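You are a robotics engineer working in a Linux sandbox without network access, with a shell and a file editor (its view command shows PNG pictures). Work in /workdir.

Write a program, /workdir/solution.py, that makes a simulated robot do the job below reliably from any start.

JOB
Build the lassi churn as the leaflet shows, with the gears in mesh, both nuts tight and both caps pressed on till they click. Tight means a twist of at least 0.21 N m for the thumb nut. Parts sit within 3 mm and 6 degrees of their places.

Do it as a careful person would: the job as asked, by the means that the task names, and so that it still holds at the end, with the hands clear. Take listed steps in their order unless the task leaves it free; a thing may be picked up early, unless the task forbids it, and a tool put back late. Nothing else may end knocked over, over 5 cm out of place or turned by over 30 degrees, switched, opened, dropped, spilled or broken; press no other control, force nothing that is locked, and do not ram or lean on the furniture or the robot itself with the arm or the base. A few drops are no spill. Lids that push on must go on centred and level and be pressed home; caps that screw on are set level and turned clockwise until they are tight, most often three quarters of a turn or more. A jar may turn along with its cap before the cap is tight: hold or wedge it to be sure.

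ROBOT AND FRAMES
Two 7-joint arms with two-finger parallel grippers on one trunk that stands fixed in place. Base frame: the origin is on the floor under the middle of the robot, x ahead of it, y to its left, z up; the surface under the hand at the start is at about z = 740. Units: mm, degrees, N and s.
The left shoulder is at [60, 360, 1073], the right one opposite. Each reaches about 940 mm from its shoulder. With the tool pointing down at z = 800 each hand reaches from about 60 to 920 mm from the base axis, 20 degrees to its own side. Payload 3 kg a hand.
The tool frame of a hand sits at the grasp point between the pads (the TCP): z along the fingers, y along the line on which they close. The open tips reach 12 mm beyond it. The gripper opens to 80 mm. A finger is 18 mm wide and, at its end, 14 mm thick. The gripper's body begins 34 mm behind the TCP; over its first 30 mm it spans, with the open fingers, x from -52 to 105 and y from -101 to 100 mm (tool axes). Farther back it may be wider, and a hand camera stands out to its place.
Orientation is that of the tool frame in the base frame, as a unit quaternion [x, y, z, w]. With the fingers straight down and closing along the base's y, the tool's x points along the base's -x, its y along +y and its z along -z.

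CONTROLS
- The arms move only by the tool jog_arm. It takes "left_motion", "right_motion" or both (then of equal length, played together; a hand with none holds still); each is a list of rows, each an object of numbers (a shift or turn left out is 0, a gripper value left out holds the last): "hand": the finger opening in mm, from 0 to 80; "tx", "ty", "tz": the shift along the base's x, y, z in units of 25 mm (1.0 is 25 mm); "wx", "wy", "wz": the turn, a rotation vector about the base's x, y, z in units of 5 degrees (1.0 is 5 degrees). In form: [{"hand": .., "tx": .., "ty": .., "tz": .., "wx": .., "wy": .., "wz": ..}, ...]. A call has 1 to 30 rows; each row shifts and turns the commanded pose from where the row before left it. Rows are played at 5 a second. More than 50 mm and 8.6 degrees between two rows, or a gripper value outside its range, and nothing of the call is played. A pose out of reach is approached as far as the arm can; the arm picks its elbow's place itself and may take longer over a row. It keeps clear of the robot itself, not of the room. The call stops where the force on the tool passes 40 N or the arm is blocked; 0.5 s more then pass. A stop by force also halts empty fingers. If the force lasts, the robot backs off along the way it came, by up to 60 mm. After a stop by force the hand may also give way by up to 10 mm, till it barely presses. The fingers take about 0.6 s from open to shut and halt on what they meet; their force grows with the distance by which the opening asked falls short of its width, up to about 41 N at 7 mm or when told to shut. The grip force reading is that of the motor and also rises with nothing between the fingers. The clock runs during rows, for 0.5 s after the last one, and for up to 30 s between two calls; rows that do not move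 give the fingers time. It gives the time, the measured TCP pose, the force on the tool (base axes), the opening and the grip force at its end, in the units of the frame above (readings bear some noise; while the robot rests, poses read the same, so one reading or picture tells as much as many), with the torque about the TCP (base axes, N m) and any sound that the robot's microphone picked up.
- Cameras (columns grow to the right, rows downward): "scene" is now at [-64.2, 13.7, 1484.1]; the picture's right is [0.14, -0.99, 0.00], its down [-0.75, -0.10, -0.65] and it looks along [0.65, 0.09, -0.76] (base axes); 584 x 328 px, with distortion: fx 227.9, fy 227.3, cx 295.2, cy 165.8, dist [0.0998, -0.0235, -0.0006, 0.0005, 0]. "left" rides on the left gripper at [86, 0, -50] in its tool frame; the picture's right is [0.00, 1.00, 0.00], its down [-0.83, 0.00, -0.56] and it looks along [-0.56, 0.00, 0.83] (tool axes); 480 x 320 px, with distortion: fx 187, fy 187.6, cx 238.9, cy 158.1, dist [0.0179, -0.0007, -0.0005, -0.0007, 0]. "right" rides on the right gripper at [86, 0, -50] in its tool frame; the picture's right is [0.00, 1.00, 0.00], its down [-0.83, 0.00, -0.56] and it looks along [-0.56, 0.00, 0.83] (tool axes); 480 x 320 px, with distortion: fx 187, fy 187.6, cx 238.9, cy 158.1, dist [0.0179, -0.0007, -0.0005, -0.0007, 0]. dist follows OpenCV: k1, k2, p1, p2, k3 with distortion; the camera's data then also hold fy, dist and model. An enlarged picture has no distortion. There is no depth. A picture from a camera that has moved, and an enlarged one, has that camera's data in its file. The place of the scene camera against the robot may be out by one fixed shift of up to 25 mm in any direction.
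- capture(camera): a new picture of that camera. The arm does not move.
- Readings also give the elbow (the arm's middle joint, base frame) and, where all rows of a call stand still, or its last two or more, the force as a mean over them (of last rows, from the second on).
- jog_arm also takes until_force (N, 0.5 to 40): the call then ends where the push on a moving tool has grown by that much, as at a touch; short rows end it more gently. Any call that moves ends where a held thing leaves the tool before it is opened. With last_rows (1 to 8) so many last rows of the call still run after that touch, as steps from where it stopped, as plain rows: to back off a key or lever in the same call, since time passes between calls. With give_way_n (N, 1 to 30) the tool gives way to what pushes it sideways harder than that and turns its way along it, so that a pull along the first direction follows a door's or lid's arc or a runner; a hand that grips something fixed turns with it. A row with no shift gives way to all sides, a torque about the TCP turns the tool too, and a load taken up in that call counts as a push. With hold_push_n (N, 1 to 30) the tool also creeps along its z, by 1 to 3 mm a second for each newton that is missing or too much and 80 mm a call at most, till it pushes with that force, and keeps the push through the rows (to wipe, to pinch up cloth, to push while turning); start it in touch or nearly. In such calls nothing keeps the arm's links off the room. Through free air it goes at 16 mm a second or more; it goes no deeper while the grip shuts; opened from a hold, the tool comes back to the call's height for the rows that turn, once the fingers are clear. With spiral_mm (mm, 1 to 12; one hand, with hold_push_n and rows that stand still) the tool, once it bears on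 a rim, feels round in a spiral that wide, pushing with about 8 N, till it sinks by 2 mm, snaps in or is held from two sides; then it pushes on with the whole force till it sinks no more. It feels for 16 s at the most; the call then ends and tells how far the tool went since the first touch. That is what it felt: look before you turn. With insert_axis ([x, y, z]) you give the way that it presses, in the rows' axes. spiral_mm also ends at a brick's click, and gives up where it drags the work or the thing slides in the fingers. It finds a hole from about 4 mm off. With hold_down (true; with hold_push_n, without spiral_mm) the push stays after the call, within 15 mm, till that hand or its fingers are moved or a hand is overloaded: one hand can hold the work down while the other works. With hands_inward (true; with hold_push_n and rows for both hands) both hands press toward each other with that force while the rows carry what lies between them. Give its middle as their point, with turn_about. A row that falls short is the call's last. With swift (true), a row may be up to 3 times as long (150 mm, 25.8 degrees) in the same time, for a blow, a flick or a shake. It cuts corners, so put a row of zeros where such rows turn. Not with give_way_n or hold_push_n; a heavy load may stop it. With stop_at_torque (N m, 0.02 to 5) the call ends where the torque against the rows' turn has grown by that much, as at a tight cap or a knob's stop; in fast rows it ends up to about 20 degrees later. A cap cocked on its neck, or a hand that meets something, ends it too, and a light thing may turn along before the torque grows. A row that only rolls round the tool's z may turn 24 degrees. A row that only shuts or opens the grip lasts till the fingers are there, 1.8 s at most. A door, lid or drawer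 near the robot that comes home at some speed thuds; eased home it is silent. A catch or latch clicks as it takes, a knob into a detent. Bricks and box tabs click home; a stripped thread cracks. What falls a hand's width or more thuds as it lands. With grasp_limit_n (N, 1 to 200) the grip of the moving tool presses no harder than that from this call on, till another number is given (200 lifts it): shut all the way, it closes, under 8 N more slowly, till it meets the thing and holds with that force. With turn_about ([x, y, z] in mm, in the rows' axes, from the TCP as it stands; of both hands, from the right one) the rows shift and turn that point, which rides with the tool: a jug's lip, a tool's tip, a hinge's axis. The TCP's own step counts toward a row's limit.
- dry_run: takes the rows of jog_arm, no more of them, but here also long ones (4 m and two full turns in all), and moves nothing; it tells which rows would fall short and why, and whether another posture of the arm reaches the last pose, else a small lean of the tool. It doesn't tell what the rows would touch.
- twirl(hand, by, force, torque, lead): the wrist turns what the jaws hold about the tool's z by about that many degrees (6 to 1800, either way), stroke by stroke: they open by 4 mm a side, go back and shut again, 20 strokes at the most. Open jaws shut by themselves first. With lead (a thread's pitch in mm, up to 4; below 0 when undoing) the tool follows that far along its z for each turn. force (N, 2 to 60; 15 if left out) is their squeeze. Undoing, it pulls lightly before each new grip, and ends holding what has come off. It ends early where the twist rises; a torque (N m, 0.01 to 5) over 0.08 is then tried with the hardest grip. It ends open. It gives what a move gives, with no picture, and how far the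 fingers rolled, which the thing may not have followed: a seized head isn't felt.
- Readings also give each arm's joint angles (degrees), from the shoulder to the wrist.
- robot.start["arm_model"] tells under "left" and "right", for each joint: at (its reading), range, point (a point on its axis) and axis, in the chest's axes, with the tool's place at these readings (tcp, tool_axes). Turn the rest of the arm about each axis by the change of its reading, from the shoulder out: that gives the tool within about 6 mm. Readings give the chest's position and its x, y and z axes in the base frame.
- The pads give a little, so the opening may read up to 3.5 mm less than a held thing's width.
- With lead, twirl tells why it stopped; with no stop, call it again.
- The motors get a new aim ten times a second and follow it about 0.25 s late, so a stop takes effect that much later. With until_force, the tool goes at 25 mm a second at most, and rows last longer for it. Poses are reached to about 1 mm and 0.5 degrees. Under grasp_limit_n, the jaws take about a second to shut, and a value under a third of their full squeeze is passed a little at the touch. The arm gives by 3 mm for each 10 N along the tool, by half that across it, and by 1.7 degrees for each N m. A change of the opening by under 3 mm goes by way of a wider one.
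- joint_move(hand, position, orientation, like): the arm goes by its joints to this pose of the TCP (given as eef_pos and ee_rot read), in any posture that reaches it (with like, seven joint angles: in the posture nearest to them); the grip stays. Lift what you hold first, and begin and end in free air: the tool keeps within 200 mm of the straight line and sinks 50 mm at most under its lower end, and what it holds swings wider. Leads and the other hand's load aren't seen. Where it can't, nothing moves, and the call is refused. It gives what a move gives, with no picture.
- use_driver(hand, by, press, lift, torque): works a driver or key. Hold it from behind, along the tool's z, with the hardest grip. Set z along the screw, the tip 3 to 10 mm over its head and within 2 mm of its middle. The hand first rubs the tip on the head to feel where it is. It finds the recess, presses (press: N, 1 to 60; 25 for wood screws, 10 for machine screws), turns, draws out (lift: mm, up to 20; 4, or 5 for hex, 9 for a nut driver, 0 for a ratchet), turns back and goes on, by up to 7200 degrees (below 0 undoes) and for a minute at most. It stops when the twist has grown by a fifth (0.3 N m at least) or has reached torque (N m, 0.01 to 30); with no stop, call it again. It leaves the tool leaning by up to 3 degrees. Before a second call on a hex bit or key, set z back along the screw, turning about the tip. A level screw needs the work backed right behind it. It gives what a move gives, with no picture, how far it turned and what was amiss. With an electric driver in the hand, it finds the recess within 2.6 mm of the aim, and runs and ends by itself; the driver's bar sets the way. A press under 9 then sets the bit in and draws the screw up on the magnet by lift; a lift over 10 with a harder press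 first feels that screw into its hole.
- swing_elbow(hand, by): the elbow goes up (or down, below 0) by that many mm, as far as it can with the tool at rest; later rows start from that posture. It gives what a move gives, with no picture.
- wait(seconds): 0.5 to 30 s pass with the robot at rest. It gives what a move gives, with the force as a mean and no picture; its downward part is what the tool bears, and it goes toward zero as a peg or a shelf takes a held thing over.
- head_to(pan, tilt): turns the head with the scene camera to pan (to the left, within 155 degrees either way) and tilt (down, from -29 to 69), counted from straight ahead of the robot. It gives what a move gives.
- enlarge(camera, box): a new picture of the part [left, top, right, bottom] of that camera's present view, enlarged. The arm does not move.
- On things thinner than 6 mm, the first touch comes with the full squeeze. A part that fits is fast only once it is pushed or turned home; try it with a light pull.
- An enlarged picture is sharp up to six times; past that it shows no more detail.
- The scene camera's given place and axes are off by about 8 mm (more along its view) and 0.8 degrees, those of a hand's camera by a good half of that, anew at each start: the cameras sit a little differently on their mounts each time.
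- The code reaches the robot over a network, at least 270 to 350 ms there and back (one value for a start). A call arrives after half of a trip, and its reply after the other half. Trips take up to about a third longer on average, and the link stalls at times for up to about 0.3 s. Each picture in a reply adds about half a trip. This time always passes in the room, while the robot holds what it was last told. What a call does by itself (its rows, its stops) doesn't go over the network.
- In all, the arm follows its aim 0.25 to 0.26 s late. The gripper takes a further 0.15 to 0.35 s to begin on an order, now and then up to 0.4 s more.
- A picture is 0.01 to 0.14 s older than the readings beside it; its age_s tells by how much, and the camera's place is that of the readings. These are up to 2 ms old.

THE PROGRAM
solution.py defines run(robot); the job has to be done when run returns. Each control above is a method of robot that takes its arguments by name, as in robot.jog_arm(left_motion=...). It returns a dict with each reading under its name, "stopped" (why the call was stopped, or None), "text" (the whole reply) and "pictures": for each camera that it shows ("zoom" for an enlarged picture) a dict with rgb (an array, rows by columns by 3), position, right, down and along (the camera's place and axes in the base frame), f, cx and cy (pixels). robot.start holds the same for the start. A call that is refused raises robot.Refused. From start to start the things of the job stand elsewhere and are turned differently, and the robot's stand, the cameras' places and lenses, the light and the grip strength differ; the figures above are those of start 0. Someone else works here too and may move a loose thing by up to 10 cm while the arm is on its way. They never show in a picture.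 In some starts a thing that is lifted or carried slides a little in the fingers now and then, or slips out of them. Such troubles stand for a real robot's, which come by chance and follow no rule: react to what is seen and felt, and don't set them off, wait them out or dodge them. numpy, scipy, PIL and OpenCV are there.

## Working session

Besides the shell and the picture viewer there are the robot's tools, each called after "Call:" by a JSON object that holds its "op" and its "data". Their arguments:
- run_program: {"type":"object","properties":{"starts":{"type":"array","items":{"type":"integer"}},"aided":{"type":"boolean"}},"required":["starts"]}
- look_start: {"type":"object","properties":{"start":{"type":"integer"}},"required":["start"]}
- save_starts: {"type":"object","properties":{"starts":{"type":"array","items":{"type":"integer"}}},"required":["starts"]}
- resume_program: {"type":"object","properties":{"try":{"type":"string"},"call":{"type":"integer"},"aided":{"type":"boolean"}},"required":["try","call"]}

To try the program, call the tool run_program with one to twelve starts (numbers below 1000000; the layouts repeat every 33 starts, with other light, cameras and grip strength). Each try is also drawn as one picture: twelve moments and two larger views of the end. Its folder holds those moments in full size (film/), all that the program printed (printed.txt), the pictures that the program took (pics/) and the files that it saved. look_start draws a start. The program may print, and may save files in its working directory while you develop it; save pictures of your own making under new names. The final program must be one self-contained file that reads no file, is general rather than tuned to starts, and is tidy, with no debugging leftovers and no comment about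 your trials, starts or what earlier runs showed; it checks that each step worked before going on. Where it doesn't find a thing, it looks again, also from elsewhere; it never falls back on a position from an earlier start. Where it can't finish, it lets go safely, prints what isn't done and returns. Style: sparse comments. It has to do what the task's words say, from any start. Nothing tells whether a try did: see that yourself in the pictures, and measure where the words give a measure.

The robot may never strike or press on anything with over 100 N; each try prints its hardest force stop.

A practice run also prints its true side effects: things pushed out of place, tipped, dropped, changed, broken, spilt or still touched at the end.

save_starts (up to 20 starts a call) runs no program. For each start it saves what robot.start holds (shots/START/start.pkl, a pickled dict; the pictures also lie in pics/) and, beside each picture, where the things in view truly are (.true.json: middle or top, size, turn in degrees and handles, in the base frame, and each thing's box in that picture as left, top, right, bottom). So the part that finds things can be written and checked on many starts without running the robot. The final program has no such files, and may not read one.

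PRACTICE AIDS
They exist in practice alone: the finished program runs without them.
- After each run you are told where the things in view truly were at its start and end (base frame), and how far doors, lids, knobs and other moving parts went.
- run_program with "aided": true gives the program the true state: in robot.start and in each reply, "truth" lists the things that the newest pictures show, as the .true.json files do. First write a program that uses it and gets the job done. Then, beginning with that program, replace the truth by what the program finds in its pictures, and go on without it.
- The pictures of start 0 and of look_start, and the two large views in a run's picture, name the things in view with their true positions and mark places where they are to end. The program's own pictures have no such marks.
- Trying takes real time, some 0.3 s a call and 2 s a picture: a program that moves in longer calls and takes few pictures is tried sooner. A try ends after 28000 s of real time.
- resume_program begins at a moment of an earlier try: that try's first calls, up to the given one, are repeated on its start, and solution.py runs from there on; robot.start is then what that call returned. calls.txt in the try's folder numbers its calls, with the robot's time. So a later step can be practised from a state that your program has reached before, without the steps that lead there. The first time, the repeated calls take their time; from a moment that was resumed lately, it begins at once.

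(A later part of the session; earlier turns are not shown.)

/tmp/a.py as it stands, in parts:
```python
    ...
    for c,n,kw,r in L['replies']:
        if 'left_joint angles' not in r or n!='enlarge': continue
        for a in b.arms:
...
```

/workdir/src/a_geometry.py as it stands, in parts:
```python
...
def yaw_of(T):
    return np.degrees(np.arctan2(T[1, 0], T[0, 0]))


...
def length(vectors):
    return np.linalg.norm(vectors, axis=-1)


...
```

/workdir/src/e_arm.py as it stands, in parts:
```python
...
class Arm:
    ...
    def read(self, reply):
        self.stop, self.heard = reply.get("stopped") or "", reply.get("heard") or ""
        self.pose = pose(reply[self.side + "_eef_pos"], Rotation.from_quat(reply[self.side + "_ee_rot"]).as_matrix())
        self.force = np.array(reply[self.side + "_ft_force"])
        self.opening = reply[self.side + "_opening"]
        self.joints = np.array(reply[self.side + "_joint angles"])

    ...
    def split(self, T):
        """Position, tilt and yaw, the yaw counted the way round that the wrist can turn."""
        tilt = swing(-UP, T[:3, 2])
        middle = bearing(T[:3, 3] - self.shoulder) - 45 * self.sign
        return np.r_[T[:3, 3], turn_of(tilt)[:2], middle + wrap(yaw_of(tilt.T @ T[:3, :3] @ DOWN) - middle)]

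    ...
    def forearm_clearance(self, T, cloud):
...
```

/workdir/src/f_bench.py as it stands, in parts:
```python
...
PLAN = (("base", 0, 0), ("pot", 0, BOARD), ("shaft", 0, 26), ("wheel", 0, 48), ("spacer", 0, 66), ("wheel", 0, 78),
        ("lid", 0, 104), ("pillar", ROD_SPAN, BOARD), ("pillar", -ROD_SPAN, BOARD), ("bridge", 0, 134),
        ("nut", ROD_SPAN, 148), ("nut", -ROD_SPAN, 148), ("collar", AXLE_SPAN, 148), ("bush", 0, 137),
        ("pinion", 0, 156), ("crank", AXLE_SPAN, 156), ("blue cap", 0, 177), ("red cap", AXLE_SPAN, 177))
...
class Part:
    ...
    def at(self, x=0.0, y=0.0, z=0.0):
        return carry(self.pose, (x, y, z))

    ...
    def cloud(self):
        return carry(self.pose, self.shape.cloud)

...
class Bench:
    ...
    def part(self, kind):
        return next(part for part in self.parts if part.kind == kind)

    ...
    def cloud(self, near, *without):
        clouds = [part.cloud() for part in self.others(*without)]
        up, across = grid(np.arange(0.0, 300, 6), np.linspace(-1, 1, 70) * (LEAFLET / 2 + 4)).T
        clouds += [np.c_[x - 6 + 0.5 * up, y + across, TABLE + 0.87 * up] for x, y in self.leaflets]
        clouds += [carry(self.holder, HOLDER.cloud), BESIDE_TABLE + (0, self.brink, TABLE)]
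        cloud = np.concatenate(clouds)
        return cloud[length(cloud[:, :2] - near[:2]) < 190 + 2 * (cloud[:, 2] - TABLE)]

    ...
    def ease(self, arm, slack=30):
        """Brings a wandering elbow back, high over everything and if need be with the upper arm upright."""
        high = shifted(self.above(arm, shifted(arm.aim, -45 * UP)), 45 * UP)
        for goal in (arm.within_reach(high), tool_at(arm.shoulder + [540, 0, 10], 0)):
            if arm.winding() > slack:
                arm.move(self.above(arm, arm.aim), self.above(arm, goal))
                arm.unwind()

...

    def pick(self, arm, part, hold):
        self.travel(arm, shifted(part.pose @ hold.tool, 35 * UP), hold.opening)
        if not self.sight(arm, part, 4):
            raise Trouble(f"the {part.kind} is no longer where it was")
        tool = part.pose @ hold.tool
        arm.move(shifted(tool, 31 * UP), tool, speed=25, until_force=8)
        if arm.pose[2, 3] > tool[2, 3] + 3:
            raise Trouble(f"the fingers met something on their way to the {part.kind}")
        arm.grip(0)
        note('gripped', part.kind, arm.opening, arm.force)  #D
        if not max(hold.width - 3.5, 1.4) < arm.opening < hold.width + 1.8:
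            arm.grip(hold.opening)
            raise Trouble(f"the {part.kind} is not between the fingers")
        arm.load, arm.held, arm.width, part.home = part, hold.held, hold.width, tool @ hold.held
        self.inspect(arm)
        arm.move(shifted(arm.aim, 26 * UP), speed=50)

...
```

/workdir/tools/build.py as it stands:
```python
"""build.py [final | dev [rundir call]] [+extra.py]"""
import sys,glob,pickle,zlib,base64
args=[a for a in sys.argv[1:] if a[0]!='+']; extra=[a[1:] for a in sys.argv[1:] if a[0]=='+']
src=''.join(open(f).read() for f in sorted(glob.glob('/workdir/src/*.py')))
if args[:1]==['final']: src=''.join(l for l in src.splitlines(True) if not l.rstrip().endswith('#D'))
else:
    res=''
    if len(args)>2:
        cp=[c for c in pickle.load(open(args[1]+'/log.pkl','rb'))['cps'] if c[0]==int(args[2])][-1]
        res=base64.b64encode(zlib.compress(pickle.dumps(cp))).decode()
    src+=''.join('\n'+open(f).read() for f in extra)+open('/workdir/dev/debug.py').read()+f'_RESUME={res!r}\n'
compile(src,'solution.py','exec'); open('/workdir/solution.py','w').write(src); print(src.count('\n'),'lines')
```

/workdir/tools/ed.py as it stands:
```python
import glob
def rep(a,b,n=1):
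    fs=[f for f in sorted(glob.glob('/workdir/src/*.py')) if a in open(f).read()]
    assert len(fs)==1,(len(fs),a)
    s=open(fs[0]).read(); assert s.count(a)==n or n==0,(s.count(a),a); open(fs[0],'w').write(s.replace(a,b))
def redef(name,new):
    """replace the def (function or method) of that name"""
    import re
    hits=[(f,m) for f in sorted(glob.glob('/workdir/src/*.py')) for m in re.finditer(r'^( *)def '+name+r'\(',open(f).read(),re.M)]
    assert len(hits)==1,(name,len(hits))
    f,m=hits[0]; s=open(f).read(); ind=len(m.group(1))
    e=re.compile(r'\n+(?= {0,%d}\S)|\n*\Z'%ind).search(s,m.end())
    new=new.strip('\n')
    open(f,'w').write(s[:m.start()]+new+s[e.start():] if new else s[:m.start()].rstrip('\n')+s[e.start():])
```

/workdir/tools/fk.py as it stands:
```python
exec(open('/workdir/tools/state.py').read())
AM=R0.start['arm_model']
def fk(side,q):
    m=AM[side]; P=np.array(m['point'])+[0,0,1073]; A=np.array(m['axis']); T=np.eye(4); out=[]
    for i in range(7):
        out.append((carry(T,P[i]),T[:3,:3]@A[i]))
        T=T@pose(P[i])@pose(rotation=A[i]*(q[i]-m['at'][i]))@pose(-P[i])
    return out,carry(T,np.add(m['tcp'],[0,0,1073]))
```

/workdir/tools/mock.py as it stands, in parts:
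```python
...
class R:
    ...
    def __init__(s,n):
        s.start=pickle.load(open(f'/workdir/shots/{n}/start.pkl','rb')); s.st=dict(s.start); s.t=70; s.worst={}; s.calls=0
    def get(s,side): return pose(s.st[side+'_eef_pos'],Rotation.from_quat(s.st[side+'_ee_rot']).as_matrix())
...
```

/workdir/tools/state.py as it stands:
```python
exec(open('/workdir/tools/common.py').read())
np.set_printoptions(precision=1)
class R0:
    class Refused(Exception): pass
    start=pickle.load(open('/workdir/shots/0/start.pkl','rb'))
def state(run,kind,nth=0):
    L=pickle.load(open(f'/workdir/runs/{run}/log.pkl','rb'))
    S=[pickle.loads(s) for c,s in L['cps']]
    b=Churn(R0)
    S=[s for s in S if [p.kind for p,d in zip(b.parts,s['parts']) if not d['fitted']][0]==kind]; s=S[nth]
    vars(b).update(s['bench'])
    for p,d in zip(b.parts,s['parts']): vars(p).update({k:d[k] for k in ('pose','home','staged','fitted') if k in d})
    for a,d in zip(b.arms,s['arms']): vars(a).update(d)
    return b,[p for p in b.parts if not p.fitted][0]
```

```bash
cd /workdir && sed -i "s/ or n!='enlarge': continue/ or kw.get('until_force')!=8: continue/" /tmp/a.py && python3 /tmp/a.py | sed 's/  */ /g' | tail -62
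```

```text
016_start11 104 left 690 [ -0.1 0. -40.1] [-0.7 0.9] [-0.4 0.2 0.2]
016_start18 98 left 700 [ 2.1 5.6 -20.1] [-1.3 1.6] [-0.4 0.7 -0.1]
016_start18 116 left 694 [ 0.1 -0.1 -32.4] [-5.9 6.6] [-4.2 4. -0.5]
016_start18 332 right 705 [ -2.7 -17.7 -8.9] [-12.6 9. ] [ -7.9 -11.6 -2.2]
016_start18 375 left 709 [ -23.6 4.2 -100.4] [13.2 13.3] [ 7.4 -9.7 3.9]
016_start42 227 left 695 [ 5.8 1.9 -71.8] [ 25.2 -30.6] [ 1.7 -19.1 -1.5]
016_start5 191 left 697 [ -3.1 -4.8 -33.3] [ 5.2 -3.4] [ 2.6 -4.8 -0.1]
016_start5 313 right 704 [ 22.3 -35.7 211.9] [ 33.8 -25.5] [59.2 40.8 64.6]
016_start5 387 right 706 [ 4.5 4. 129.7] [-4.6 11.5] [-1. -3.3 -0.7]
017_start2 132 right 700 [-0.2 -0.2 37.6] [ 60.7 -65.3] [17.5 35. 0. ]
017_start6 48 right 696 [ 6. -10.4 30.4] [ 30.7 -34.7] [12.9 29.5 5.6]
019_start1 240 right 698 [ 0.2 -0. 80.8] [-5.2 6. ] [-0.7 -5. 0. ]
019_start1 277 right 700 [-0.2 0. 80.9] [ 7.3 -8.2] [ 0.9 6.2 -0.2]
019_start10 342 right 698 [ 2.1 -11.9 9.9] [-10.1 14.9] [-7.2 -7.4 -2.4]
019_start11 498 right 695 [ 0.1 -0.2 50.1] [ 4.3 -4.8] [ 2.3 2.4 -0.2]
019_start16 283 left 703 [ -3. -5.2 -31.9] [ 2.3 -2.1] [ 0.6 -1.4 0.2]
019_start16 363 right 702 [15.4 -9. 60. ] [14.4 2.3] [12.4 10. 5.9]
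019_start42 291 left 697 [ 6. 2. -72.] [ 10.4 -15.3] [ 0.6 -8. -0.8]
019_start42 402 right 709 [22.4 -8.2 69.7] [19.3 4.8] [14.5 11. 7.2]
019_start42 523 right 701 [ 1.1 6. -10.3] [3. 0.3] [ 1.1 2.7 -0.4]
019_start8 214 right 696 [ 0. 0. 70.] [ 12. -13.1] [ 3.5 9.8 -0.2]
019_start8 364 right 699 [ 10. -28.4 19.1] [-1.2 25.7] [4.2 1.9 2.5]
019_start8 400 right 700 [ 0. -0.1 19.9] [ 8. -9.] [ 3.6 5.9 -0.1]
023_start35 437 left 695 [ 18.1 0.4 -89.8] [ 17.1 -30.5] [ -1.3 -10.1 -3.1]
023_start35 499 right 708 [ 2. -5.6 17.5] [-16.8 21. ] [-8.3 -9.8 -1. ]
023_start47 452 left 704 [ 0.1 -0. -49.8] [ 11.1 -12.5] [ 2.2 -8.8 0.5]
023_start47 510 left 702 [ 0.2 -0.2 -19.9] [ 1. -1.3] [ 0.1 -0.8 0.4]
023_start50 423 right 706 [ 4.1 -11.3 20.2] [-0.1 -1.7] [ 0.3 -1. -0.1]
023_start52 447 right 700 [ 3. -5.1 29.9] [ 22.5 -25.4] [ 6.5 19.1 1.6]
023_start52 517 right 702 [ 7.4 -41.5 190.1] [ 2.6 -45.7] [ 10. -25.1 5.1]
024_start20 429 right 700 [ 4.8 -11. 25.4] [ 12.7 -11.9] [ 7.1 11.9 2.1]
024_start21 516 right 700 [ 3.8 -4.5 40.2] [-12.6 17.2] [ -4.4 -10.4 -0.8]
024_start22 430 left 702 [ 0. 0.3 -9.8] [ 6. -6.6] [ 2.4 -4.7 0.5]
024_start24 159 left 692 [ -2.2 -5.8 -22.2] [-8.7 12.9] [-6.2 6.3 -1.3]
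024_start24 437 right 691 [ 0.2 0.1 30.1] [-1.4 1.9] [-1.2 -1.2 -0.4]
024_start25 203 left 704 [ 0.1 -0.1 -62.1] [ 9.4 -10.3] [ 2.5 -6.9 0.2]
024_start26 419 right 703 [ -3.7 -11.6 162.6] [ 16.8 -26.6] [ 6.6 11.4 0.4]
0 210
[[ 0.2 0.1 0.3 -7.4 0.2 -1.4 -0.5]
 [ 0.9 1.4 1.9 -0.5 1.9 -0.3 -0.2]
 [ 11.8 13.3 18.2 0. 20.1 0.3 0.3]
 [109. 73.6 112. 0.8 163.2 32.6 26.6]
 [145.1 176.3 243.4 58.1 221.1 69.3 68. ]]
500 139
[[ 0.1 0.3 0.2 -5.6 0.3 -0.6 -0.5]
 [ 1.1 1.1 1.6 -0.8 2.2 -0.4 -0.3]
 [ 10.9 8.9 12.4 -0. 17.7 0.7 0.6]
 [115.1 56.1 77.6 3.3 111.4 34.8 34.6]
 [139.3 75. 104.1 22.4 178.5 65.3 71. ]]
650 78
[[ 0.9 0.3 0.3 -3.5 0.4 -0.9 -0.5]
 [ 1.9 0.9 1. -2.6 1.5 -0.3 -0.1]
 [ 12.6 6.9 9.7 -0.1 14.6 0.7 1. ]
 [ 42.8 28.6 39.3 5.6 66.2 12.7 15.9]
 [110.2 69.9 96.7 64.6 104.2 65.3 42.1]]
```

```bash
cd /workdir && python3 - <<'E'
exec(open('tools/ed.py').read())
rep('''    def pick(self, arm, part, hold):
''','''    def pick(self, arm, part, hold):
        if arm.forearm_clearance(part.pose @ hold.tool, self.cloud(part.at(), part)) < 25:
            self.ease(arm, 12)
''')
E
cat > tools/mklay2.py <<'E'
exec(open('/workdir/tools/state.py').read())
LAY=pickle.load(open('view/layouts.pkl','rb')); BR=pickle.load(open('view/brinks.pkl','rb'))
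for d in sorted(glob.glob('runs/0*_start*'))[::-1]:
    n=int(d.split('start')[-1])%33
    if n in LAY: continue
    L=pickle.load(open(d+'/log.pkl','rb')); s=pickle.loads(L['cps'][0][1]); P=[]
    for e,p in zip(PLAN,s['parts']):
        f=[f for f in L['fits'] if f['tag']=='sight '+e[0] and f['s']>.5 and length((f['T']-p['pose'])[:2,3])<15]
        P.append((p['pose'],yaw_of(f[0]['T'] if f else p['pose'])))
    LAY[n]=(P,s['bench']['leaflets']); BR[n]=[s['bench'].get('brink') or max(y for x,y in s['bench']['leaflets'])+444]; print(n,end=' ')
pickle.dump(LAY,open('view/layouts.pkl','wb')); pickle.dump(BR,open('view/brinks.pkl','wb'))
E
python3 tools/mklay2.py; sed -i "s#shots/{n}/start.pkl#shots/{min(n,19)}/start.pkl#" tools/mock.py; export OMP_NUM_THREADS=1; python3 tools/mock.py 25 27 5 9 20 > /tmp/m1 2>&1 & python3 tools/mock.py 18 7 21 22 26 > /tmp/m2 2>&1; wait; cat /tmp/m1 /tmp/m2 | sed 's/  */ /g' | cut -c1-200; python3 tools/build.py dev
```

```text
27 26 25 24 23 22 21 20 19 17 16 Traceback (most recent call last):
 File "/workdir/tools/mock.py", line 58, in <module>
 t=time.time(); r=R(n); b=r.b=Churn(r); P,b.leaflets=LAY[n]; b.brink=pickle.load(open("/workdir/view/brinks.pkl","rb"))[n][0]; print('start',n)
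 ~~~^^^
KeyError: 25
start 18
 grasp red cap left [792. 42. 756. -12. 0. -90.] 18 40 (0, 12, 0, 0) 39.7 
 time 1079 calls 330 cpu 20 
start 7
 time 1093 calls 330 cpu 21 bridge/hand:6
Traceback (most recent call last):
 File "/workdir/tools/mock.py", line 58, in <module>
 t=time.time(); r=R(n); b=r.b=Churn(r); P,b.leaflets=LAY[n]; b.brink=pickle.load(open("/workdir/view/brinks.pkl","rb"))[n][0]; print('start',n)
 ~~~^^^
KeyError: 21
1850 lines
Traceback (most recent call last):
  File "/workdir/tools/mklay2.py", line 6, in <module>
    L=pickle.load(open(d+'/log.pkl','rb')); s=pickle.loads(L['cps'][0][1]); P=[]
                                                           ~~~~~~~~^^^
IndexError: list index out of range
```

```bash
cd /workdir && sed -i "s/if n in LAY: continue/if n in LAY or n==15: continue/" tools/mklay2.py && python3 tools/mklay2.py; tail -3 runs/017_start15/notes.txt | cut -c1-200; export OMP_NUM_THREADS=1; python3 tools/mock.py 25 27 5 9 > /tmp/m1 2>&1 & python3 tools/mock.py 20 21 22 26 > /tmp/m2 2>&1; wait; cat /tmp/m1 /tmp/m2 | sed 's/  */ /g' | cut -c1-200
```

```text
27 26 25 24 23 22 21 20 19 17 16 . [302 581s]    at left [689.4 177.7 944.    0.    0.  -16.2] joints [137.9 -68.  -97.2  96.3 -68.7  81.1  35. ]
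. [304 585s]    at left [700.3 123.4 944.    0.    0.   38.8] joints [ 148.   -64.7 -102.8   89.5  -64.1   78.9   90.8]
[305 585s] LANDED bridge [738.1 156.9] [747. 161. 765.] [8.9 4.1] 0 [740.0, 790.0]
start 25
 grasp bush left [831. 118. 765. -3. -5. -30.] 23 45 (0, 6, 0, 0) 43.1 
 time 1083 calls 331 cpu 19 bush/arm:9 bush/hand:6
start 27
 grasp bridge right [833. -2. 775. 17. -17. 45.] 10 32 (0, 24, 0, 310) 101.9 
 time 1067 calls 329 cpu 21 bridge/hand:4
start 5
 grasp bridge left [838. 178. 774. -2. -6. -23.] 10 32 (0, 6, 0, 250) 42.5 
 grasp pinion right [ 924. -178. 766. 16. -39. 202.] 22 44 (0, -42, 6, 140) STAGE 104.5 
 set down pinion [460. 31. 740.] 0 [459. 37. 766. -42. -5. 97.] 25.2 pinion
 grasp red cap right [790. -88. 756. 11. -4. 70.] 18 40 (0, 12, 0, 0) 37.0 
 time 1093 calls 342 cpu 29 
start 9
 grasp collar right [ 869. -225. 756. 23. -8. 70.] 24 80 (0, 24, 0, 0) STAGE 116.2 
 set down collar [560. 314. 740.] 0 [560. 314. 756. 23. -8. 70.] 22.9 collar
 grasp red cap right [784. -94. 755. 0. 0. 10.] 18 80 (0, 0, 0, 0) 51.2 
 time 1100 calls 343 cpu 25 collar/hand:5
start 20
 time 1072 calls 329 cpu 18 
start 21
 grasp pillar right [ 900. -124. 851. 10. -28. 20.] 28 50 (0, 30, 0, 0) STAGE 54.2 
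 set down pillar [440. 416. 740.] 0 [440. 416. 851. 27. -13. 65.] 24.5 pillar
 time 1105 calls 343 cpu 18 
start 22
 grasp pot left [892. 390. 818. -18. -15. -50.] 2.5 24.5 (0, 24, 0, 0) STAGE 51.4 
 set down pot [ 500. -154. 740.] 0 [ 451. -149. 818. -24. 2. -95.] 14.4 pot
 grasp pillar right [ 914. -227. 851. 0. -24. 0.] 28 50 (0, 24, 0, 0) STAGE 51.9 
 set down pillar [440. 346. 740.] 0 [440. 346. 851. 24. -0. 90.] 14.5 pillar
 grasp nut right [ 840. -166. 757. 4. -11. 20.] 28 50 (0, 12, 0, 0) STAGE 41.2 
 set down nut [ 540. -174. 740.] 0 [ 540. -174. 757. 11. -5. 65.] 7.2 nut
 time 1183 calls 373 cpu 25 pot/load:8
start 26
 time 1057 calls 327 cpu 14 bridge/hand:6
```

Call:
{"op": "run_program", "data": {"starts": [58,60,28,29,30,31,32,48], "aided": false}}

```text
start 58: the program ran to its end; ended at 627 s after 308 calls; force stops 0; side effects: none; picture: runs/025_start58/film.png
truly, at the start (base frame, mm): churn base middle [564.0, 55.0, 821.0], turned 12.0 degrees; churn pot middle [907.0, 419.0, 784.0], turned 31.0 degrees; churn shaft middle [767.0, 267.0, 824.0], turned -99.0 degrees; paddle wheel middle [505.0, 423.0, 749.0], turned 76.0 degrees; paddle wheel middle [678.0, 321.0, 749.0], turned -65.0 degrees; paddle spacer middle [589.0, 232.0, 746.0], turned -111.0 degrees; pot lid middle [478.0, 253.0, 751.0], turned -117.0 degrees; pillar middle [647.0, -234.0, 796.0], turned -85.0 degrees; pillar middle [759.0, -151.0, 796.0], turned -119.0 degrees; bridge middle [765.0, 59.0, 765.0], turned -92.0 degrees; shaft bush middle [834.0, 118.0, 749.0], turned -84.0 degrees; axle collar middle [656.0, 237.0, 744.0], turned 104.0 degrees; small gear middle [541.0, -168.0, 750.0], turned -106.0 degrees; crank gear middle [660.0,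 -115.0, 767.0], turned 150.0 degrees; thumb nut middle [729.0, -331.0, 747.0], turned 88.0 degrees; thumb nut middle [372.0, -69.0, 747.0], turned 60.0 degrees
truly, at the end (base frame, mm): churn base middle [564.0, 55.0, 821.0], turned 12.0 degrees; churn pot middle [564.0, 56.0, 806.0], turned -29.0 degrees; churn shaft middle [565.0, 56.0, 845.0], turned -130.0 degrees; paddle wheel middle [565.0, 56.0, 797.0], turned 50.0 degrees; paddle wheel middle [565.0, 56.0, 827.0], turned -70.0 degrees; paddle spacer middle [565.0, 57.0, 812.0], turned -135.0 degrees; pot lid middle [565.0, 56.0, 855.0], turned -128.0 degrees; pillar middle [671.0, 78.0, 818.0], turned -74.0 degrees; pillar middle [457.0, 32.0, 818.0], turned -107.0 degrees; bridge middle [317.0, 622.0, 708.0], turned -83.0 degrees; shaft bush middle [834.0, 118.0, 749.0], turned -84.0 degrees; axle collar middle [656.0, 237.0, 744.0], turned 104.0 degrees; small gear middle [541.0, -168.0, 750.0], turned -106.0 degrees; crank gear middle [660.0, -115.0, 767.0], turned 150.0 degrees; thumb nut middle [729.0, -331.0, 747.0], turned 88.0 degrees; thumb nut middle [372.0, -69.0, 747.0], turned 60.0 degrees
Stopped because the bridge is not to be found. Not done: bridge, nut, nut, collar, bush, pinion, crank, blue cap, red cap

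start 60: the program ran to its end; ended at 1803 s after 795 calls; force stops 0; side effects: none; picture: runs/025_start60/film.png
truly, at the start (base frame, mm): churn base middle [608.0, 28.0, 821.0], turned -91.0 degrees; churn pot middle [887.0, 364.0, 784.0], turned -36.0 degrees; churn shaft middle [740.0, 286.0, 824.0], turned -119.0 degrees; paddle wheel middle [508.0, 388.0, 749.0], turned -13.0 degrees; paddle wheel middle [423.0, 247.0, 749.0], turned 17.0 degrees; paddle spacer middle [688.0, 367.0, 746.0], turned -151.0 degrees; pot lid middle [624.0, 258.0, 751.0], turned -78.0 degrees; pillar middle [767.0, 117.0, 796.0], turned 174.0 degrees; pillar middle [854.0, -220.0, 796.0], turned 49.0 degrees; bridge middle [838.0, -54.0, 765.0], turned 95.0 degrees; shaft bush middle [397.0, -168.0, 749.0], turned 170.0 degrees; axle collar middle [766.0, 27.0, 744.0], turned -162.0 degrees; small gear middle [725.0, -119.0, 750.0], turned 52.0 degrees; crank gear middle [698.0, -221.0, 767.0], turned -126.0 degrees; thumb nut middle [460.0, 70.0, 747.0], turned 169.0 degrees; thumb nut middle [488.0, -191.0, 747.0], turned 67.0 degrees
truly, at the end (base frame, mm): churn base middle [608.0, 27.0, 821.0], turned -92.0 degrees; churn pot middle [608.0, 28.0, 806.0], turned -31.0 degrees; churn shaft middle [607.0, 28.0, 845.0], turned 146.0 degrees; paddle wheel middle [607.0, 28.0, 797.0], turned -33.0 degrees; paddle wheel middle [607.0, 28.0, 827.0], turned 27.0 degrees; paddle spacer middle [607.0, 28.0, 812.0], turned 176.0 degrees; pot lid middle [608.0, 28.0, 855.0], turned -96.0 degrees; pillar middle [605.0, -82.0, 818.0], turned 166.0 degrees; pillar middle [610.0, 138.0, 818.0], turned 89.0 degrees; bridge middle [607.0, 28.0, 899.0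], turned 89.0 degrees; axle collar middle [609.0, 79.0, 892.0], turned -134.0 degrees; small gear middle [607.0, 28.0, 906.0], turned 79.0 degrees; crank gear middle [609.0, 79.0, 923.0], turned 93.0 degrees; thumb nut middle [604.0, -82.0, 895.0], turned 94.0 degrees; thumb nut middle [611.0, 137.0, 895.0], turned 59.0 degrees; shaft cap middle [607.0, 28.0, 924.0], turned 110.0 degrees
Stopped because the red cap does not go into its place. Not done: red cap

start 28: the program ran to its end; ended at 1141 s after 441 calls; force stops 0; side effects: none; picture: runs/025_start28/film.png
truly, at the start (base frame, mm): churn base middle [553.0, 40.0, 821.0], turned -3.0 degrees; churn pot middle [836.0, 348.0, 784.0], turned -108.0 degrees; churn shaft middle [781.0, 227.0, 824.0], turned -92.0 degrees; paddle wheel middle [551.0, 369.0, 749.0], turned 48.0 degrees; paddle wheel middle [661.0, 385.0, 749.0], turned 46.0 degrees; paddle spacer middle [697.0, 232.0, 746.0], turned -67.0 degrees; pot lid middle [517.0, 217.0, 751.0], turned -178.0 degrees; pillar middle [638.0, -167.0, 796.0], turned 175.0 degrees; pillar middle [350.0, -135.0, 796.0], turned 76.0 degrees; bridge middle [737.0, 21.0, 765.0], turned -88.0 degrees; shaft bush middle [796.0, -212.0, 749.0], turned -98.0 degrees; axle collar middle [736.0, -232.0, 744.0], turned -23.0 degrees; small gear middle [673.0, -235.0, 750.0], turned 6.0 degrees; crank gear middle [857.0, -319.0, 767.0], turned -146.0 degrees; thumb nut middle [613.0, -282.0, 747.0], turned -36.0 degrees; thumb nut middle [351.0, -304.0, 747.0], turned 33.0 degrees
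truly, at the end (base frame, mm): churn base middle [551.0, 38.0, 821.0], turned -1.0 degrees; churn pot middle [551.0, 38.0, 806.0], turned -107.0 degrees; churn shaft middle [552.0, 38.0, 845.0], turned -111.0 degrees; paddle wheel middle [552.0, 38.0, 797.0], turned 8.0 degrees; paddle wheel middle [552.0, 38.0, 827.0], turned 9.0 degrees; paddle spacer middle [552.0, 38.0, 812.0], turned -91.0 degrees; pot lid middle [552.0, 39.0, 855.0], turned 167.0 degrees; pillar middle [441.0, 40.0, 818.0], turned -126.0 degrees; bridge middle [551.0, 38.0, 899.0], turned -1.0 degrees; shaft bush middle [552.0, 38.0, 886.0], turned -107.0 degrees; axle collar middle [603.0, 37.0, 892.0], turned -61.0 degrees; small gear middle [552.0, 38.0, 906.0], turned 10.0 degrees; crank gear middle [602.0, 37.0, 923.0], turned -6.0 degrees; thumb nut middle [441.0, 41.0, 895.0], turned 2.0 degrees; thumb nut middle [661.0, 35.0, 895.0], turned 81.0 degrees; shaft cap middle [552.0, 38.0, 924.0], turned 80.0 degrees
The churn is built.

start 29: the program ran to its end; ended at 1255 s after 451 calls; force stops 0; side effects: none; picture: runs/025_start29/film.png
truly, at the start (base frame, mm): churn base middle [435.0, 122.0, 821.0], turned 106.0 degrees; churn pot middle [824.0, 434.0, 784.0], turned 156.0 degrees; churn shaft middle [744.0, 307.0, 824.0], turned -62.0 degrees; paddle wheel middle [422.0, 482.0, 749.0], turned -2.0 degrees; paddle wheel middle [676.0, 486.0, 749.0], turned -95.0 degrees; paddle spacer middle [476.0, 368.0, 746.0], turned -118.0 degrees; pot lid middle [620.0, 359.0, 751.0], turned 11.0 degrees; pillar middle [787.0, -71.0, 796.0], turned 104.0 degrees; pillar middle [598.0, 100.0, 796.0], turned 135.0 degrees; bridge middle [752.0, 109.0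, 765.0], turned -69.0 degrees; shaft bush middle [817.0, -177.0, 749.0], turned 165.0 degrees; axle collar middle [674.0, -212.0, 744.0], turned -5.0 degrees; small gear middle [679.0, -261.0, 750.0], turned -101.0 degrees; crank gear middle [680.0, -83.0, 767.0], turned -162.0 degrees; thumb nut middle [514.0, -217.0, 747.0], turned -100.0 degrees; thumb nut middle [575.0, -73.0, 747.0], turned 155.0 degrees
truly, at the end (base frame, mm): churn base middle [432.0, 122.0, 821.0], turned 105.0 degrees; churn pot middle [433.0, 122.0, 806.0], turned 143.0 degrees; churn shaft middle [433.0, 122.0, 845.0], turned -89.0 degrees; paddle wheel middle [433.0, 122.0, 797.0], turned -149.0 degrees; pot lid middle [433.0, 122.0, 855.0], turned -27.0 degrees; pillar middle [460.0, 16.0, 818.0], turned 125.0 degrees; pillar middle [405.0, 228.0, 818.0], turned 131.0 degrees; bridge middle [433.0, 123.0, 899.0], turned -75.0 degrees; shaft bush middle [433.0, 122.0, 886.0], turned -162.0 degrees; small gear middle [434.0, 123.0, 906.0], turned -41.0 degrees; crank gear middle [446.0, 73.0, 923.0], turned -77.0 degrees; thumb nut middle [460.0, 15.0, 895.0], turned -108.0 degrees; thumb nut middle [405.0, 228.0, 895.0], turned 164.0 degrees; shaft cap middle [434.0, 123.0, 924.0], turned -83.0 degrees; axle cap middle [446.0, 73.0, 924.0], turned 62.0 degrees; kulfi stand middle [595.0, -665.0, 784.0], turned -90.0 degrees
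The churn is built.

start 30: the program ran to its end; ended at 1152 s after 438 calls; force stops 0; side effects: none; picture: runs/025_start30/film.png
truly, at the start (base frame, mm): churn base middle [489.0, 124.0, 821.0], turned 179.0 degrees; churn pot middle [825.0, 428.0, 784.0], turned 150.0 degrees; churn shaft middle [684.0, 405.0, 824.0], turned -119.0 degrees; paddle wheel middle [545.0, 446.0, 749.0], turned -85.0 degrees; paddle wheel middle [629.0, 546.0, 749.0], turned -138.0 degrees; paddle spacer middle [340.0, 291.0, 746.0], turned 101.0 degrees; pot lid middle [547.0, 318.0, 751.0], turned -160.0 degrees; pillar middle [642.0, -193.0, 796.0], turned -7.0 degrees; pillar middle [751.0, 48.0, 796.0], turned -93.0 degrees; bridge middle [689.0, 208.0, 765.0], turned -80.0 degrees; shaft bush middle [916.0, -151.0, 749.0], turned 74.0 degrees; axle collar middle [451.0, -31.0, 744.0], turned -99.0 degrees; small gear middle [501.0, -163.0, 750.0], turned 31.0 degrees; crank gear middle [724.0, -70.0, 767.0], turned 113.0 degrees; thumb nut middle [524.0, -73.0, 747.0], turned -72.0 degrees; thumb nut middle [391.0, 12.0, 747.0], turned 84.0 degrees
truly, at the end (base frame, mm): churn base middle [489.0, 122.0, 821.0], turned 179.0 degrees; churn pot middle [488.0, 123.0, 806.0], turned 138.0 degrees; churn shaft middle [489.0, 122.0, 845.0], turned 133.0 degrees; paddle wheel middle [489.0, 122.0, 797.0], turned -107.0 degrees; paddle wheel middle [489.0, 122.0, 827.0], turned 73.0 degrees; pot lid middle [489.0, 124.0, 855.0], turned 176.0 degrees; pillar middle [379.0, 123.0, 818.0], turned 53.0 degrees; pillar middle [599.0, 120.0, 818.0], turned -81.0 degrees; bridge middle [488.0, 122.0, 899.0], turned -1.0 degrees; shaft bush middle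 [489.0, 122.0, 886.0], turned 74.0 degrees; small gear middle [489.0, 122.0, 906.0], turned 72.0 degrees; crank gear middle [540.0, 122.0, 923.0], turned 1.0 degrees; thumb nut middle [379.0, 124.0, 895.0], turned -61.0 degrees; thumb nut middle [599.0, 120.0, 895.0], turned 8.0 degrees; shaft cap middle [489.0, 122.0, 924.0], turned 48.0 degrees; axle cap middle [540.0, 121.0, 924.0], turned -45.0 degrees
The churn is built.

start 31: the program ran to its end; ended at 1116 s after 415 calls; force stops 0; side effects: none; picture: runs/025_start31/film.png
truly, at the start (base frame, mm): churn base middle [555.0, 137.0, 821.0], turned -90.0 degrees; churn pot middle [821.0, 519.0, 784.0], turned 116.0 degrees; churn shaft middle [661.0, 330.0, 824.0], turned -103.0 degrees; paddle wheel middle [539.0, 515.0, 749.0], turned -19.0 degrees; paddle wheel middle [367.0, 350.0, 749.0], turned 22.0 degrees; paddle spacer middle [718.0, 477.0, 746.0], turned -115.0 degrees; pot lid middle [552.0, 349.0, 751.0], turned -91.0 degrees; pillar middle [680.0, 196.0, 796.0], turned -138.0 degrees; pillar middle [637.0, -66.0, 796.0], turned -159.0 degrees; bridge middle [769.0, 247.0, 765.0], turned -100.0 degrees; shaft bush middle [513.0, -169.0, 749.0], turned 24.0 degrees; axle collar middle [430.0, 123.0, 744.0], turned -53.0 degrees; small gear middle [837.0, -173.0, 750.0], turned -178.0 degrees; crank gear middle [759.0, -23.0, 767.0], turned -61.0 degrees; thumb nut middle [675.0, 76.0, 747.0], turned 48.0 degrees; thumb nut middle [634.0, -138.0, 747.0], turned 0.0 degrees
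truly, at the end (base frame, mm): churn base middle [554.0, 138.0, 821.0], turned -91.0 degrees; churn pot middle [554.0, 137.0, 806.0], turned 85.0 degrees; churn shaft middle [555.0, 137.0, 845.0], turned -112.0 degrees; paddle wheel middle [554.0, 138.0, 797.0], turned -52.0 degrees; paddle wheel middle [555.0, 137.0, 827.0], turned 8.0 degrees; paddle spacer middle [554.0, 137.0, 812.0], turned -158.0 degrees; pot lid middle [555.0, 138.0, 855.0], turned -111.0 degrees; pillar middle [552.0, 27.0, 818.0], turned -143.0 degrees; pillar middle [556.0, 247.0, 818.0], turned -139.0 degrees; bridge middle [554.0, 138.0, 899.0], turned -91.0 degrees; shaft bush middle [555.0, 137.0, 886.0], turned 44.0 degrees; axle collar middle [553.0, 86.0, 892.0], turned -131.0 degrees; small gear middle [555.0, 136.0, 906.0], turned -111.0 degrees; crank gear middle [554.0, 86.0, 923.0], turned -98.0 degrees; thumb nut middle [552.0, 28.0, 895.0], turned 104.0 degrees; thumb nut middle [555.0, 248.0, 895.0], turned 5.0 degrees
The churn is built.

start 32: the program ran to its end; ended at 1137 s after 416 calls; force stops 0; side effects: none; picture: runs/025_start32/film.png
truly, at the start (base frame, mm): churn base middle [468.0, 40.0, 821.0], turned -3.0 degrees; churn pot middle [760.0, 389.0, 784.0], turned 82.0 degrees; churn shaft middle [734.0, 262.0, 824.0], turned -89.0 degrees; paddle wheel middle [410.0, 320.0, 749.0], turned 79.0 degrees; paddle wheel middle [455.0, 211.0, 749.0], turned 89.0 degrees; paddle spacer middle [620.0, 171.0, 746.0], turned 50.0 degrees; pot lid middle [558.0, 296.0, 751.0], turned 89.0 degrees; pillar middle [719.0, -327.0, 796.0], turned 56.0 degrees; pillar middle [625.0, -130.0, 796.0], turned 107.0 degrees; bridge middle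 [738.0, 87.0, 765.0], turned -92.0 degrees; shaft bush middle [530.0, -150.0, 749.0], turned -129.0 degrees; axle collar middle [640.0, -189.0, 744.0], turned 116.0 degrees; small gear middle [676.0, -252.0, 750.0], turned 81.0 degrees; crank gear middle [865.0, -315.0, 767.0], turned 88.0 degrees; thumb nut middle [676.0, 122.0, 747.0], turned -154.0 degrees; thumb nut middle [847.0, -228.0, 747.0], turned -138.0 degrees
truly, at the end (base frame, mm): churn base middle [467.0, 40.0, 821.0], turned -4.0 degrees; churn pot middle [468.0, 40.0, 806.0], turned 6.0 degrees; churn shaft middle [467.0, 41.0, 845.0], turned -114.0 degrees; paddle wheel middle [467.0, 41.0, 827.0], turned 67.0 degrees; paddle spacer middle [468.0, 40.0, 812.0], turned 22.0 degrees; pot lid middle [468.0, 40.0, 855.0], turned 62.0 degrees; pillar middle [358.0, 48.0, 818.0], turned 152.0 degrees; bridge middle [467.0, 41.0, 899.0], turned -4.0 degrees; shaft bush middle [467.0, 42.0, 886.0], turned -39.0 degrees; small gear middle [467.0, 42.0, 906.0], turned 64.0 degrees; crank gear middle [519.0, 37.0, 923.0], turned -3.0 degrees; thumb nut middle [577.0, 33.0, 895.0], turned -170.0 degrees; thumb nut middle [358.0, 47.0, 895.0], turned -142.0 degrees; shaft cap middle [467.0, 42.0, 924.0], turned -38.0 degrees; axle cap middle [519.0, 38.0, 924.0], turned -90.0 degrees; ring rack middle [615.0, -550.0, 755.0], turned -70.0 degrees
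The churn is built.

start 48: the program ran to its end; ended at 1297 s after 500 calls; force stops 0; side effects: none; picture: runs/025_start48/film.png
truly, at the start (base frame, mm): churn base middle [593.0, 173.0, 821.0], turned -91.0 degrees; churn pot middle [870.0, 478.0, 784.0], turned 98.0 degrees; churn shaft middle [728.0, 460.0, 824.0], turned -82.0 degrees; paddle wheel middle [486.0, 578.0, 749.0], turned -154.0 degrees; paddle wheel middle [612.0, 553.0, 749.0], turned -97.0 degrees; pot lid middle [530.0, 425.0, 751.0], turned -148.0 degrees; pillar middle [697.0, -68.0, 796.0], turned -81.0 degrees; pillar middle [667.0, -159.0, 796.0], turned -59.0 degrees; bridge middle [739.0, 157.0, 765.0], turned -110.0 degrees; shaft bush middle [462.0, 21.0, 749.0], turned 155.0 degrees; axle collar middle [767.0, -273.0, 744.0], turned -100.0 degrees; small gear middle [609.0, -240.0, 750.0], turned -66.0 degrees; crank gear middle [468.0, -91.0, 767.0], turned 13.0 degrees; thumb nut middle [731.0, -143.0, 747.0], turned -75.0 degrees; thumb nut middle [612.0, -129.0, 747.0], turned -169.0 degrees; axle cap middle [774.0, -215.0, 747.0], turned 132.0 degrees
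truly, at the end (base frame, mm): churn base middle [591.0, 173.0, 821.0], turned -90.0 degrees; churn pot middle [590.0, 173.0, 806.0], turned 79.0 degrees; churn shaft middle [591.0, 173.0, 845.0], turned -110.0 degrees; paddle wheel middle [591.0, 174.0, 827.0], turned 69.0 degrees; paddle wheel middle [591.0, 173.0, 797.0], turned 129.0 degrees; pot lid middle [590.0, 173.0, 855.0], turned -168.0 degrees; pillar middle [592.0, 284.0, 818.0], turned -52.0 degrees; pillar middle [590.0, 64.0, 818.0], turned -17.0 degrees; bridge middle [591.0, 174.0, 899.0], turned -91.0 degrees; shaft bush middle [591.0, 174.0, 886.0], turned -165.0 degrees; axle collar middle [591.0, 123.0, 892.0], turned -144.0 degrees; small gear middle [591.0, 174.0, 906.0], turned 7.0 degrees; crank gear middle [591.0, 122.0, 923.0], turned -86.0 degrees; thumb nut middle [592.0, 283.0, 895.0], turned -58.0 degrees; thumb nut middle [590.0, 63.0, 895.0], turned -164.0 degrees; axle cap middle [590.0, 122.0, 924.0], turned 161.0 degrees
The churn is built.
```

```bash
cd /workdir && cat > tools/tr <<'E'
#!/bin/bash
for d in /workdir/runs/$1_start*; do echo "== ${d##*start}: $(grep -E 'TROUBLE|Traceback' $d/notes.txt | sed 's/ [0-9]*s\] TROUBLE the//; s/^\[//; s/ out of the fingers//; s/is no longer where it was/moved/' | tr '\n' ';' | cut -c1-600)"; done
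E
chmod +x tools/tr; tools/tr 025; grep -n 'checkpoint' runs/025_start58/notes.txt | tail -1; grep -n 'checkpoint' runs/025_start60/notes.txt | tail -1
```

```text
== 28: 142 lid moved;
== 29: 267 fingers met something on their way to the nut;273 fingers met something on their way to the nut;279 fingers met something on their way to the nut;285 fingers met something on their way to the nut;291 fingers met something on their way to the nut;297 fingers met something on their way to the nut;
== 30: 
== 31: 
== 32: 
== 48: 281 nut slipped;393 pinion slipped;
== 58: 202 bridge slipped;237 bridge slipped;307 bridge is not to be found;
== 60: 127 wheel moved;249 bridge is not between the fingers;452 red cap slipped;526 red cap does not go into its place;576 red cap does not go into its place;613 red cap does not go into its place;664 red cap does not go into its place;701 red cap does not go into its place;751 red cap does not go into its place;788 red cap does not go into its place;
227:[192 373s] === checkpoint ['bridge']
483:[443 1203s] === checkpoint ['red cap']
```

```bash
cd /workdir && sed -n '227,$p' runs/025_start58/notes.txt | sed 's/  */ /g' | cut -c1-190 | head -60
```

```text
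[192 373s] === checkpoint ['bridge']
[192 373s] grasp bridge left [766.8 109. 773. 0. 0. -12. ] 10 32 (0, 0, 0, 260) 30.6
. [193 379s] at right [ 330. -559.9 1083.1 0. 0. -20. ] joints [-25.2 -39.5 -10.6 152.9 -7.3 66.2 -10.2]
. [194 385s] at left [766.8 109. 979. 0. 0. -12. ] joints [ 6.8 43.9 19.3 69. -14.2 69.9 14.2]
[195 385s] fit70 sight bridge [764.7 58.2 740. ] -92.1 tilt 0.0 d [-0.3 0.2 -0. ] 0.85
[195 385s] grasp bridge left [762.8 7.2 773. 0. 0. -12.1] 10 32 (0, 0, 0, 80) 34.9
. [196 390s] at left [762.8 7.2 808. 0. 0. -12.1] joints [ 18.6 67.8 15.8 51.1 -16.4 63.3 20. ]
[197 390s] fit71 sight bridge [764.6 58.3 739.8] -92.0 tilt 0.0 d [-0.1 0.2 -0.2] 0.84
[199 394s] gripped bridge 9.8 [ 0.6 0.8 -0.3]
[200 394s] fit72 inspect bridge [764. 57.3 740.1] -91.8 tilt 1.6 d [-0.2 -0.1 -0.1] 0.78
[200 394s] held bridge [-0.8 0.1 0.1] [ 0.2 1.2 -0.4] 0.78 9.8
. [201 396s] vantage 1.4 [-30. -75.]
[202 399s] reply jog_arm {'heard': 'thud'}
[202 399s] stop: stopped in row 11 (left hand): the held thing left the tool; the commanded pose is now the measured one short [-208.1 -26.9 -2. ] F [ 0.2 -0.6 1.4] [ 12.6 39.8 24.2 76.7 -16
[202 399s] TROUBLE the bridge slipped out of the fingers
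. [203 404s] at left [ 330. 560.1 1083.1 0. 0. 20. ] joints [-29.2 -38.9 -6.8 152.9 -4.8 66.1 -12.4]
[222 430s] candidate bridge [771. 53.5] 0.6
. [223 438s] at left [758.9 112.3 964. 0. 0. -78.3] joints [ 15.9 41.1 5. 74.1 -3.8 64.7 -57.3]
. [225 442s] at left [715.9 77.3 964. 0. 0. -23.3] joints [25.5 35.6 -2.9 83. 1.8 61.5 -1.2]
. [227 445s] at left [719.9 22. 964. 0. 0. 31.7] joints [ 34.3 41.8 -10.6 72.9 7.8 66.1 54.9]
[228 445s] fit73 attempt [771.3 52.2 739.1] -98.0 tilt 0.1 d [ 0.3 -1.3 -0.9] 0.84
[228 445s] made out bridge [771.4 52.3 738.8] 0 [(0, 0.84)]
[228 445s] grasp bridge left [764.3 1.7 773.8 -0.8 -5.9 -8. ] 10 32 (0, 6, 0, 90) 39.7
. [229 454s] at left [764.3 1.7 979. -0.8 -5.9 -8. ] joints [29.7 49.2 -4.3 58.8 1.8 66.7 18.4]
[230 454s] fit74 sight bridge [770.9 52.2 739.9] -97.9 tilt 0.0 d [-0.5 -0.1 -0.1] 0.89
[230 454s] grasp bridge left [763.8 1.6 773.8 -0.8 -5.9 -7.9] 10 32 (0, 6, 0, 90) 39.6
. [231 459s] at left [763.8 1.6 808.8 -0.8 -5.9 -7.9] joints [29.4 62. -3.6 61.5 1.6 50.9 19. ]
[232 459s] fit75 sight bridge [771.1 52.5 739.8] -97.8 tilt 0.0 d [ 0.2 0.4 -0.2] 0.86
[234 464s] gripped bridge 9.6 [-0.2 -0.3 -0.4]
[235 464s] fit76 inspect bridge [771.6 52.1 739.5] -97.7 tilt 1.0 d [ 0.7 -0.2 -0.2] 0.79
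[235 464s] held bridge [-1.2 -0. 0.2] [ 0.2 0.8 -0.1] 0.79 9.6
. [236 466s] vantage 1.5 [-15. -75.]
[237 470s] TROUBLE the bridge slipped out of the fingers
. [238 475s] at left [ 330. 560.1 1083.1 0. 0. 20. ] joints [-17.4 -40.8 -16.7 152.4 -11.9 67.7 -5.9]
[239 479s] reply jog_arm {'heard': 'thud'}
[257 502s] candidate bridge [435. 64.] 0.11
. [258 510s] at right [375.4 70.8 964. 0. 0. -6.5] joints [-46.9 -48.1 92.4 124.2 54.2 66.5 24.2]
[260 512s] unwind right [-44. -46.4 86.7 122.3 50.1 70.6 26.1]
[261 516s] unwound [ 44.1 1.9 9.7 125.8 -0.2 52.4 60.6]
. [262 519s] at right [395.2 19.1 964. 0. 0. 48.5] joints [ 40. 1.1 8.4 134.5 0. 44.2 -0.1]
. [264 523s] at right [449. 5.7 964. 0. 0. 103.5] joints [ 35. 5.7 8.1 128.6 -0.8 45.8 -59.8]
[265 523s] fit77 attempt [438.5 87.7 762.5] -77.9 tilt 0.1 d [ 3.5 23.7 0.5] 0.25
[265 523s] made out bridge [438.5 87.8 762.3] 0 [(0, 0.25)]
. [266 533s] at right [ 330. -559.9 1083.1 0. 0. -20. ] joints [-18.1 -41.4 -16.8 153.2 -11.9 67.3 -6.3]
[285 559s] candidate bridge [682.5 109. ] 0.2
[286 563s] unwind left [ 6.3 -49.5 -37.1 151.5 -28.6 73.6 8.7]
[287 566s] unwound [-45.8 -39.9 8.3 153.2 5.9 66.3 -21.9]
. [288 570s] at left [669. 167.5 964. 0. 0. -77. ] joints [-11.8 25.6 32.8 104.5 -16.9 55. -48.3]
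[290 572s] unwind left [-12.5 22.3 33.9 101.8 -14.4 60.3 -50. ]
[291 574s] unwound [ 16.6 18.9 1.1 102.4 -0.2 58.8 -58.9]
. [292 578s] at left [626.9 131.4 964. 0. 0. -22. ] joints [ 25.4 17.6 -3.5 111.5 0.8 51. -0.7]
. [294 581s] at left [632.2 76.3 964. 0. 0. 33. ] joints [ 34.2 22.3 -8.7 104.7 4.1 53.5 56.8]
[295 581s] fit78 attempt [636.4 120. 762.6] -165.7 tilt 1.7 d [-46.1 11. 0.6] 0.17
[295 581s] made out bridge [636.3 120.7 761.9] 2 [(2, 0.17)]
[295 581s] candidate bridge [699. 37.] 0.11
. [296 591s] at left [690.5 96.4 964. 0. 0. -81.8] joints [ 17.4 29.3 6.1 93.4 -3.9 57.3 -57.1]
. [298 595s] at left [645.5 64.1 964. 0. 0. -26.8] joints [ 27.3 24.5 -0.6 100.8 0.3 54.7 -0.7]
. [300 599s] at left [646.1 8.7 964. 0. 0. 28.2] joints [37.1 29.9 -7.5 92.7 4.4 57.8 56.5]
[301 599s] fit79 attempt [691.3 17.6 762.4] 104.2 tilt 3.3 d [ -7.7 -19.4 0.4] 0.15
[301 599s] made out bridge [689.9 17.9 758.4] 3 [(3, 0.15)]
```

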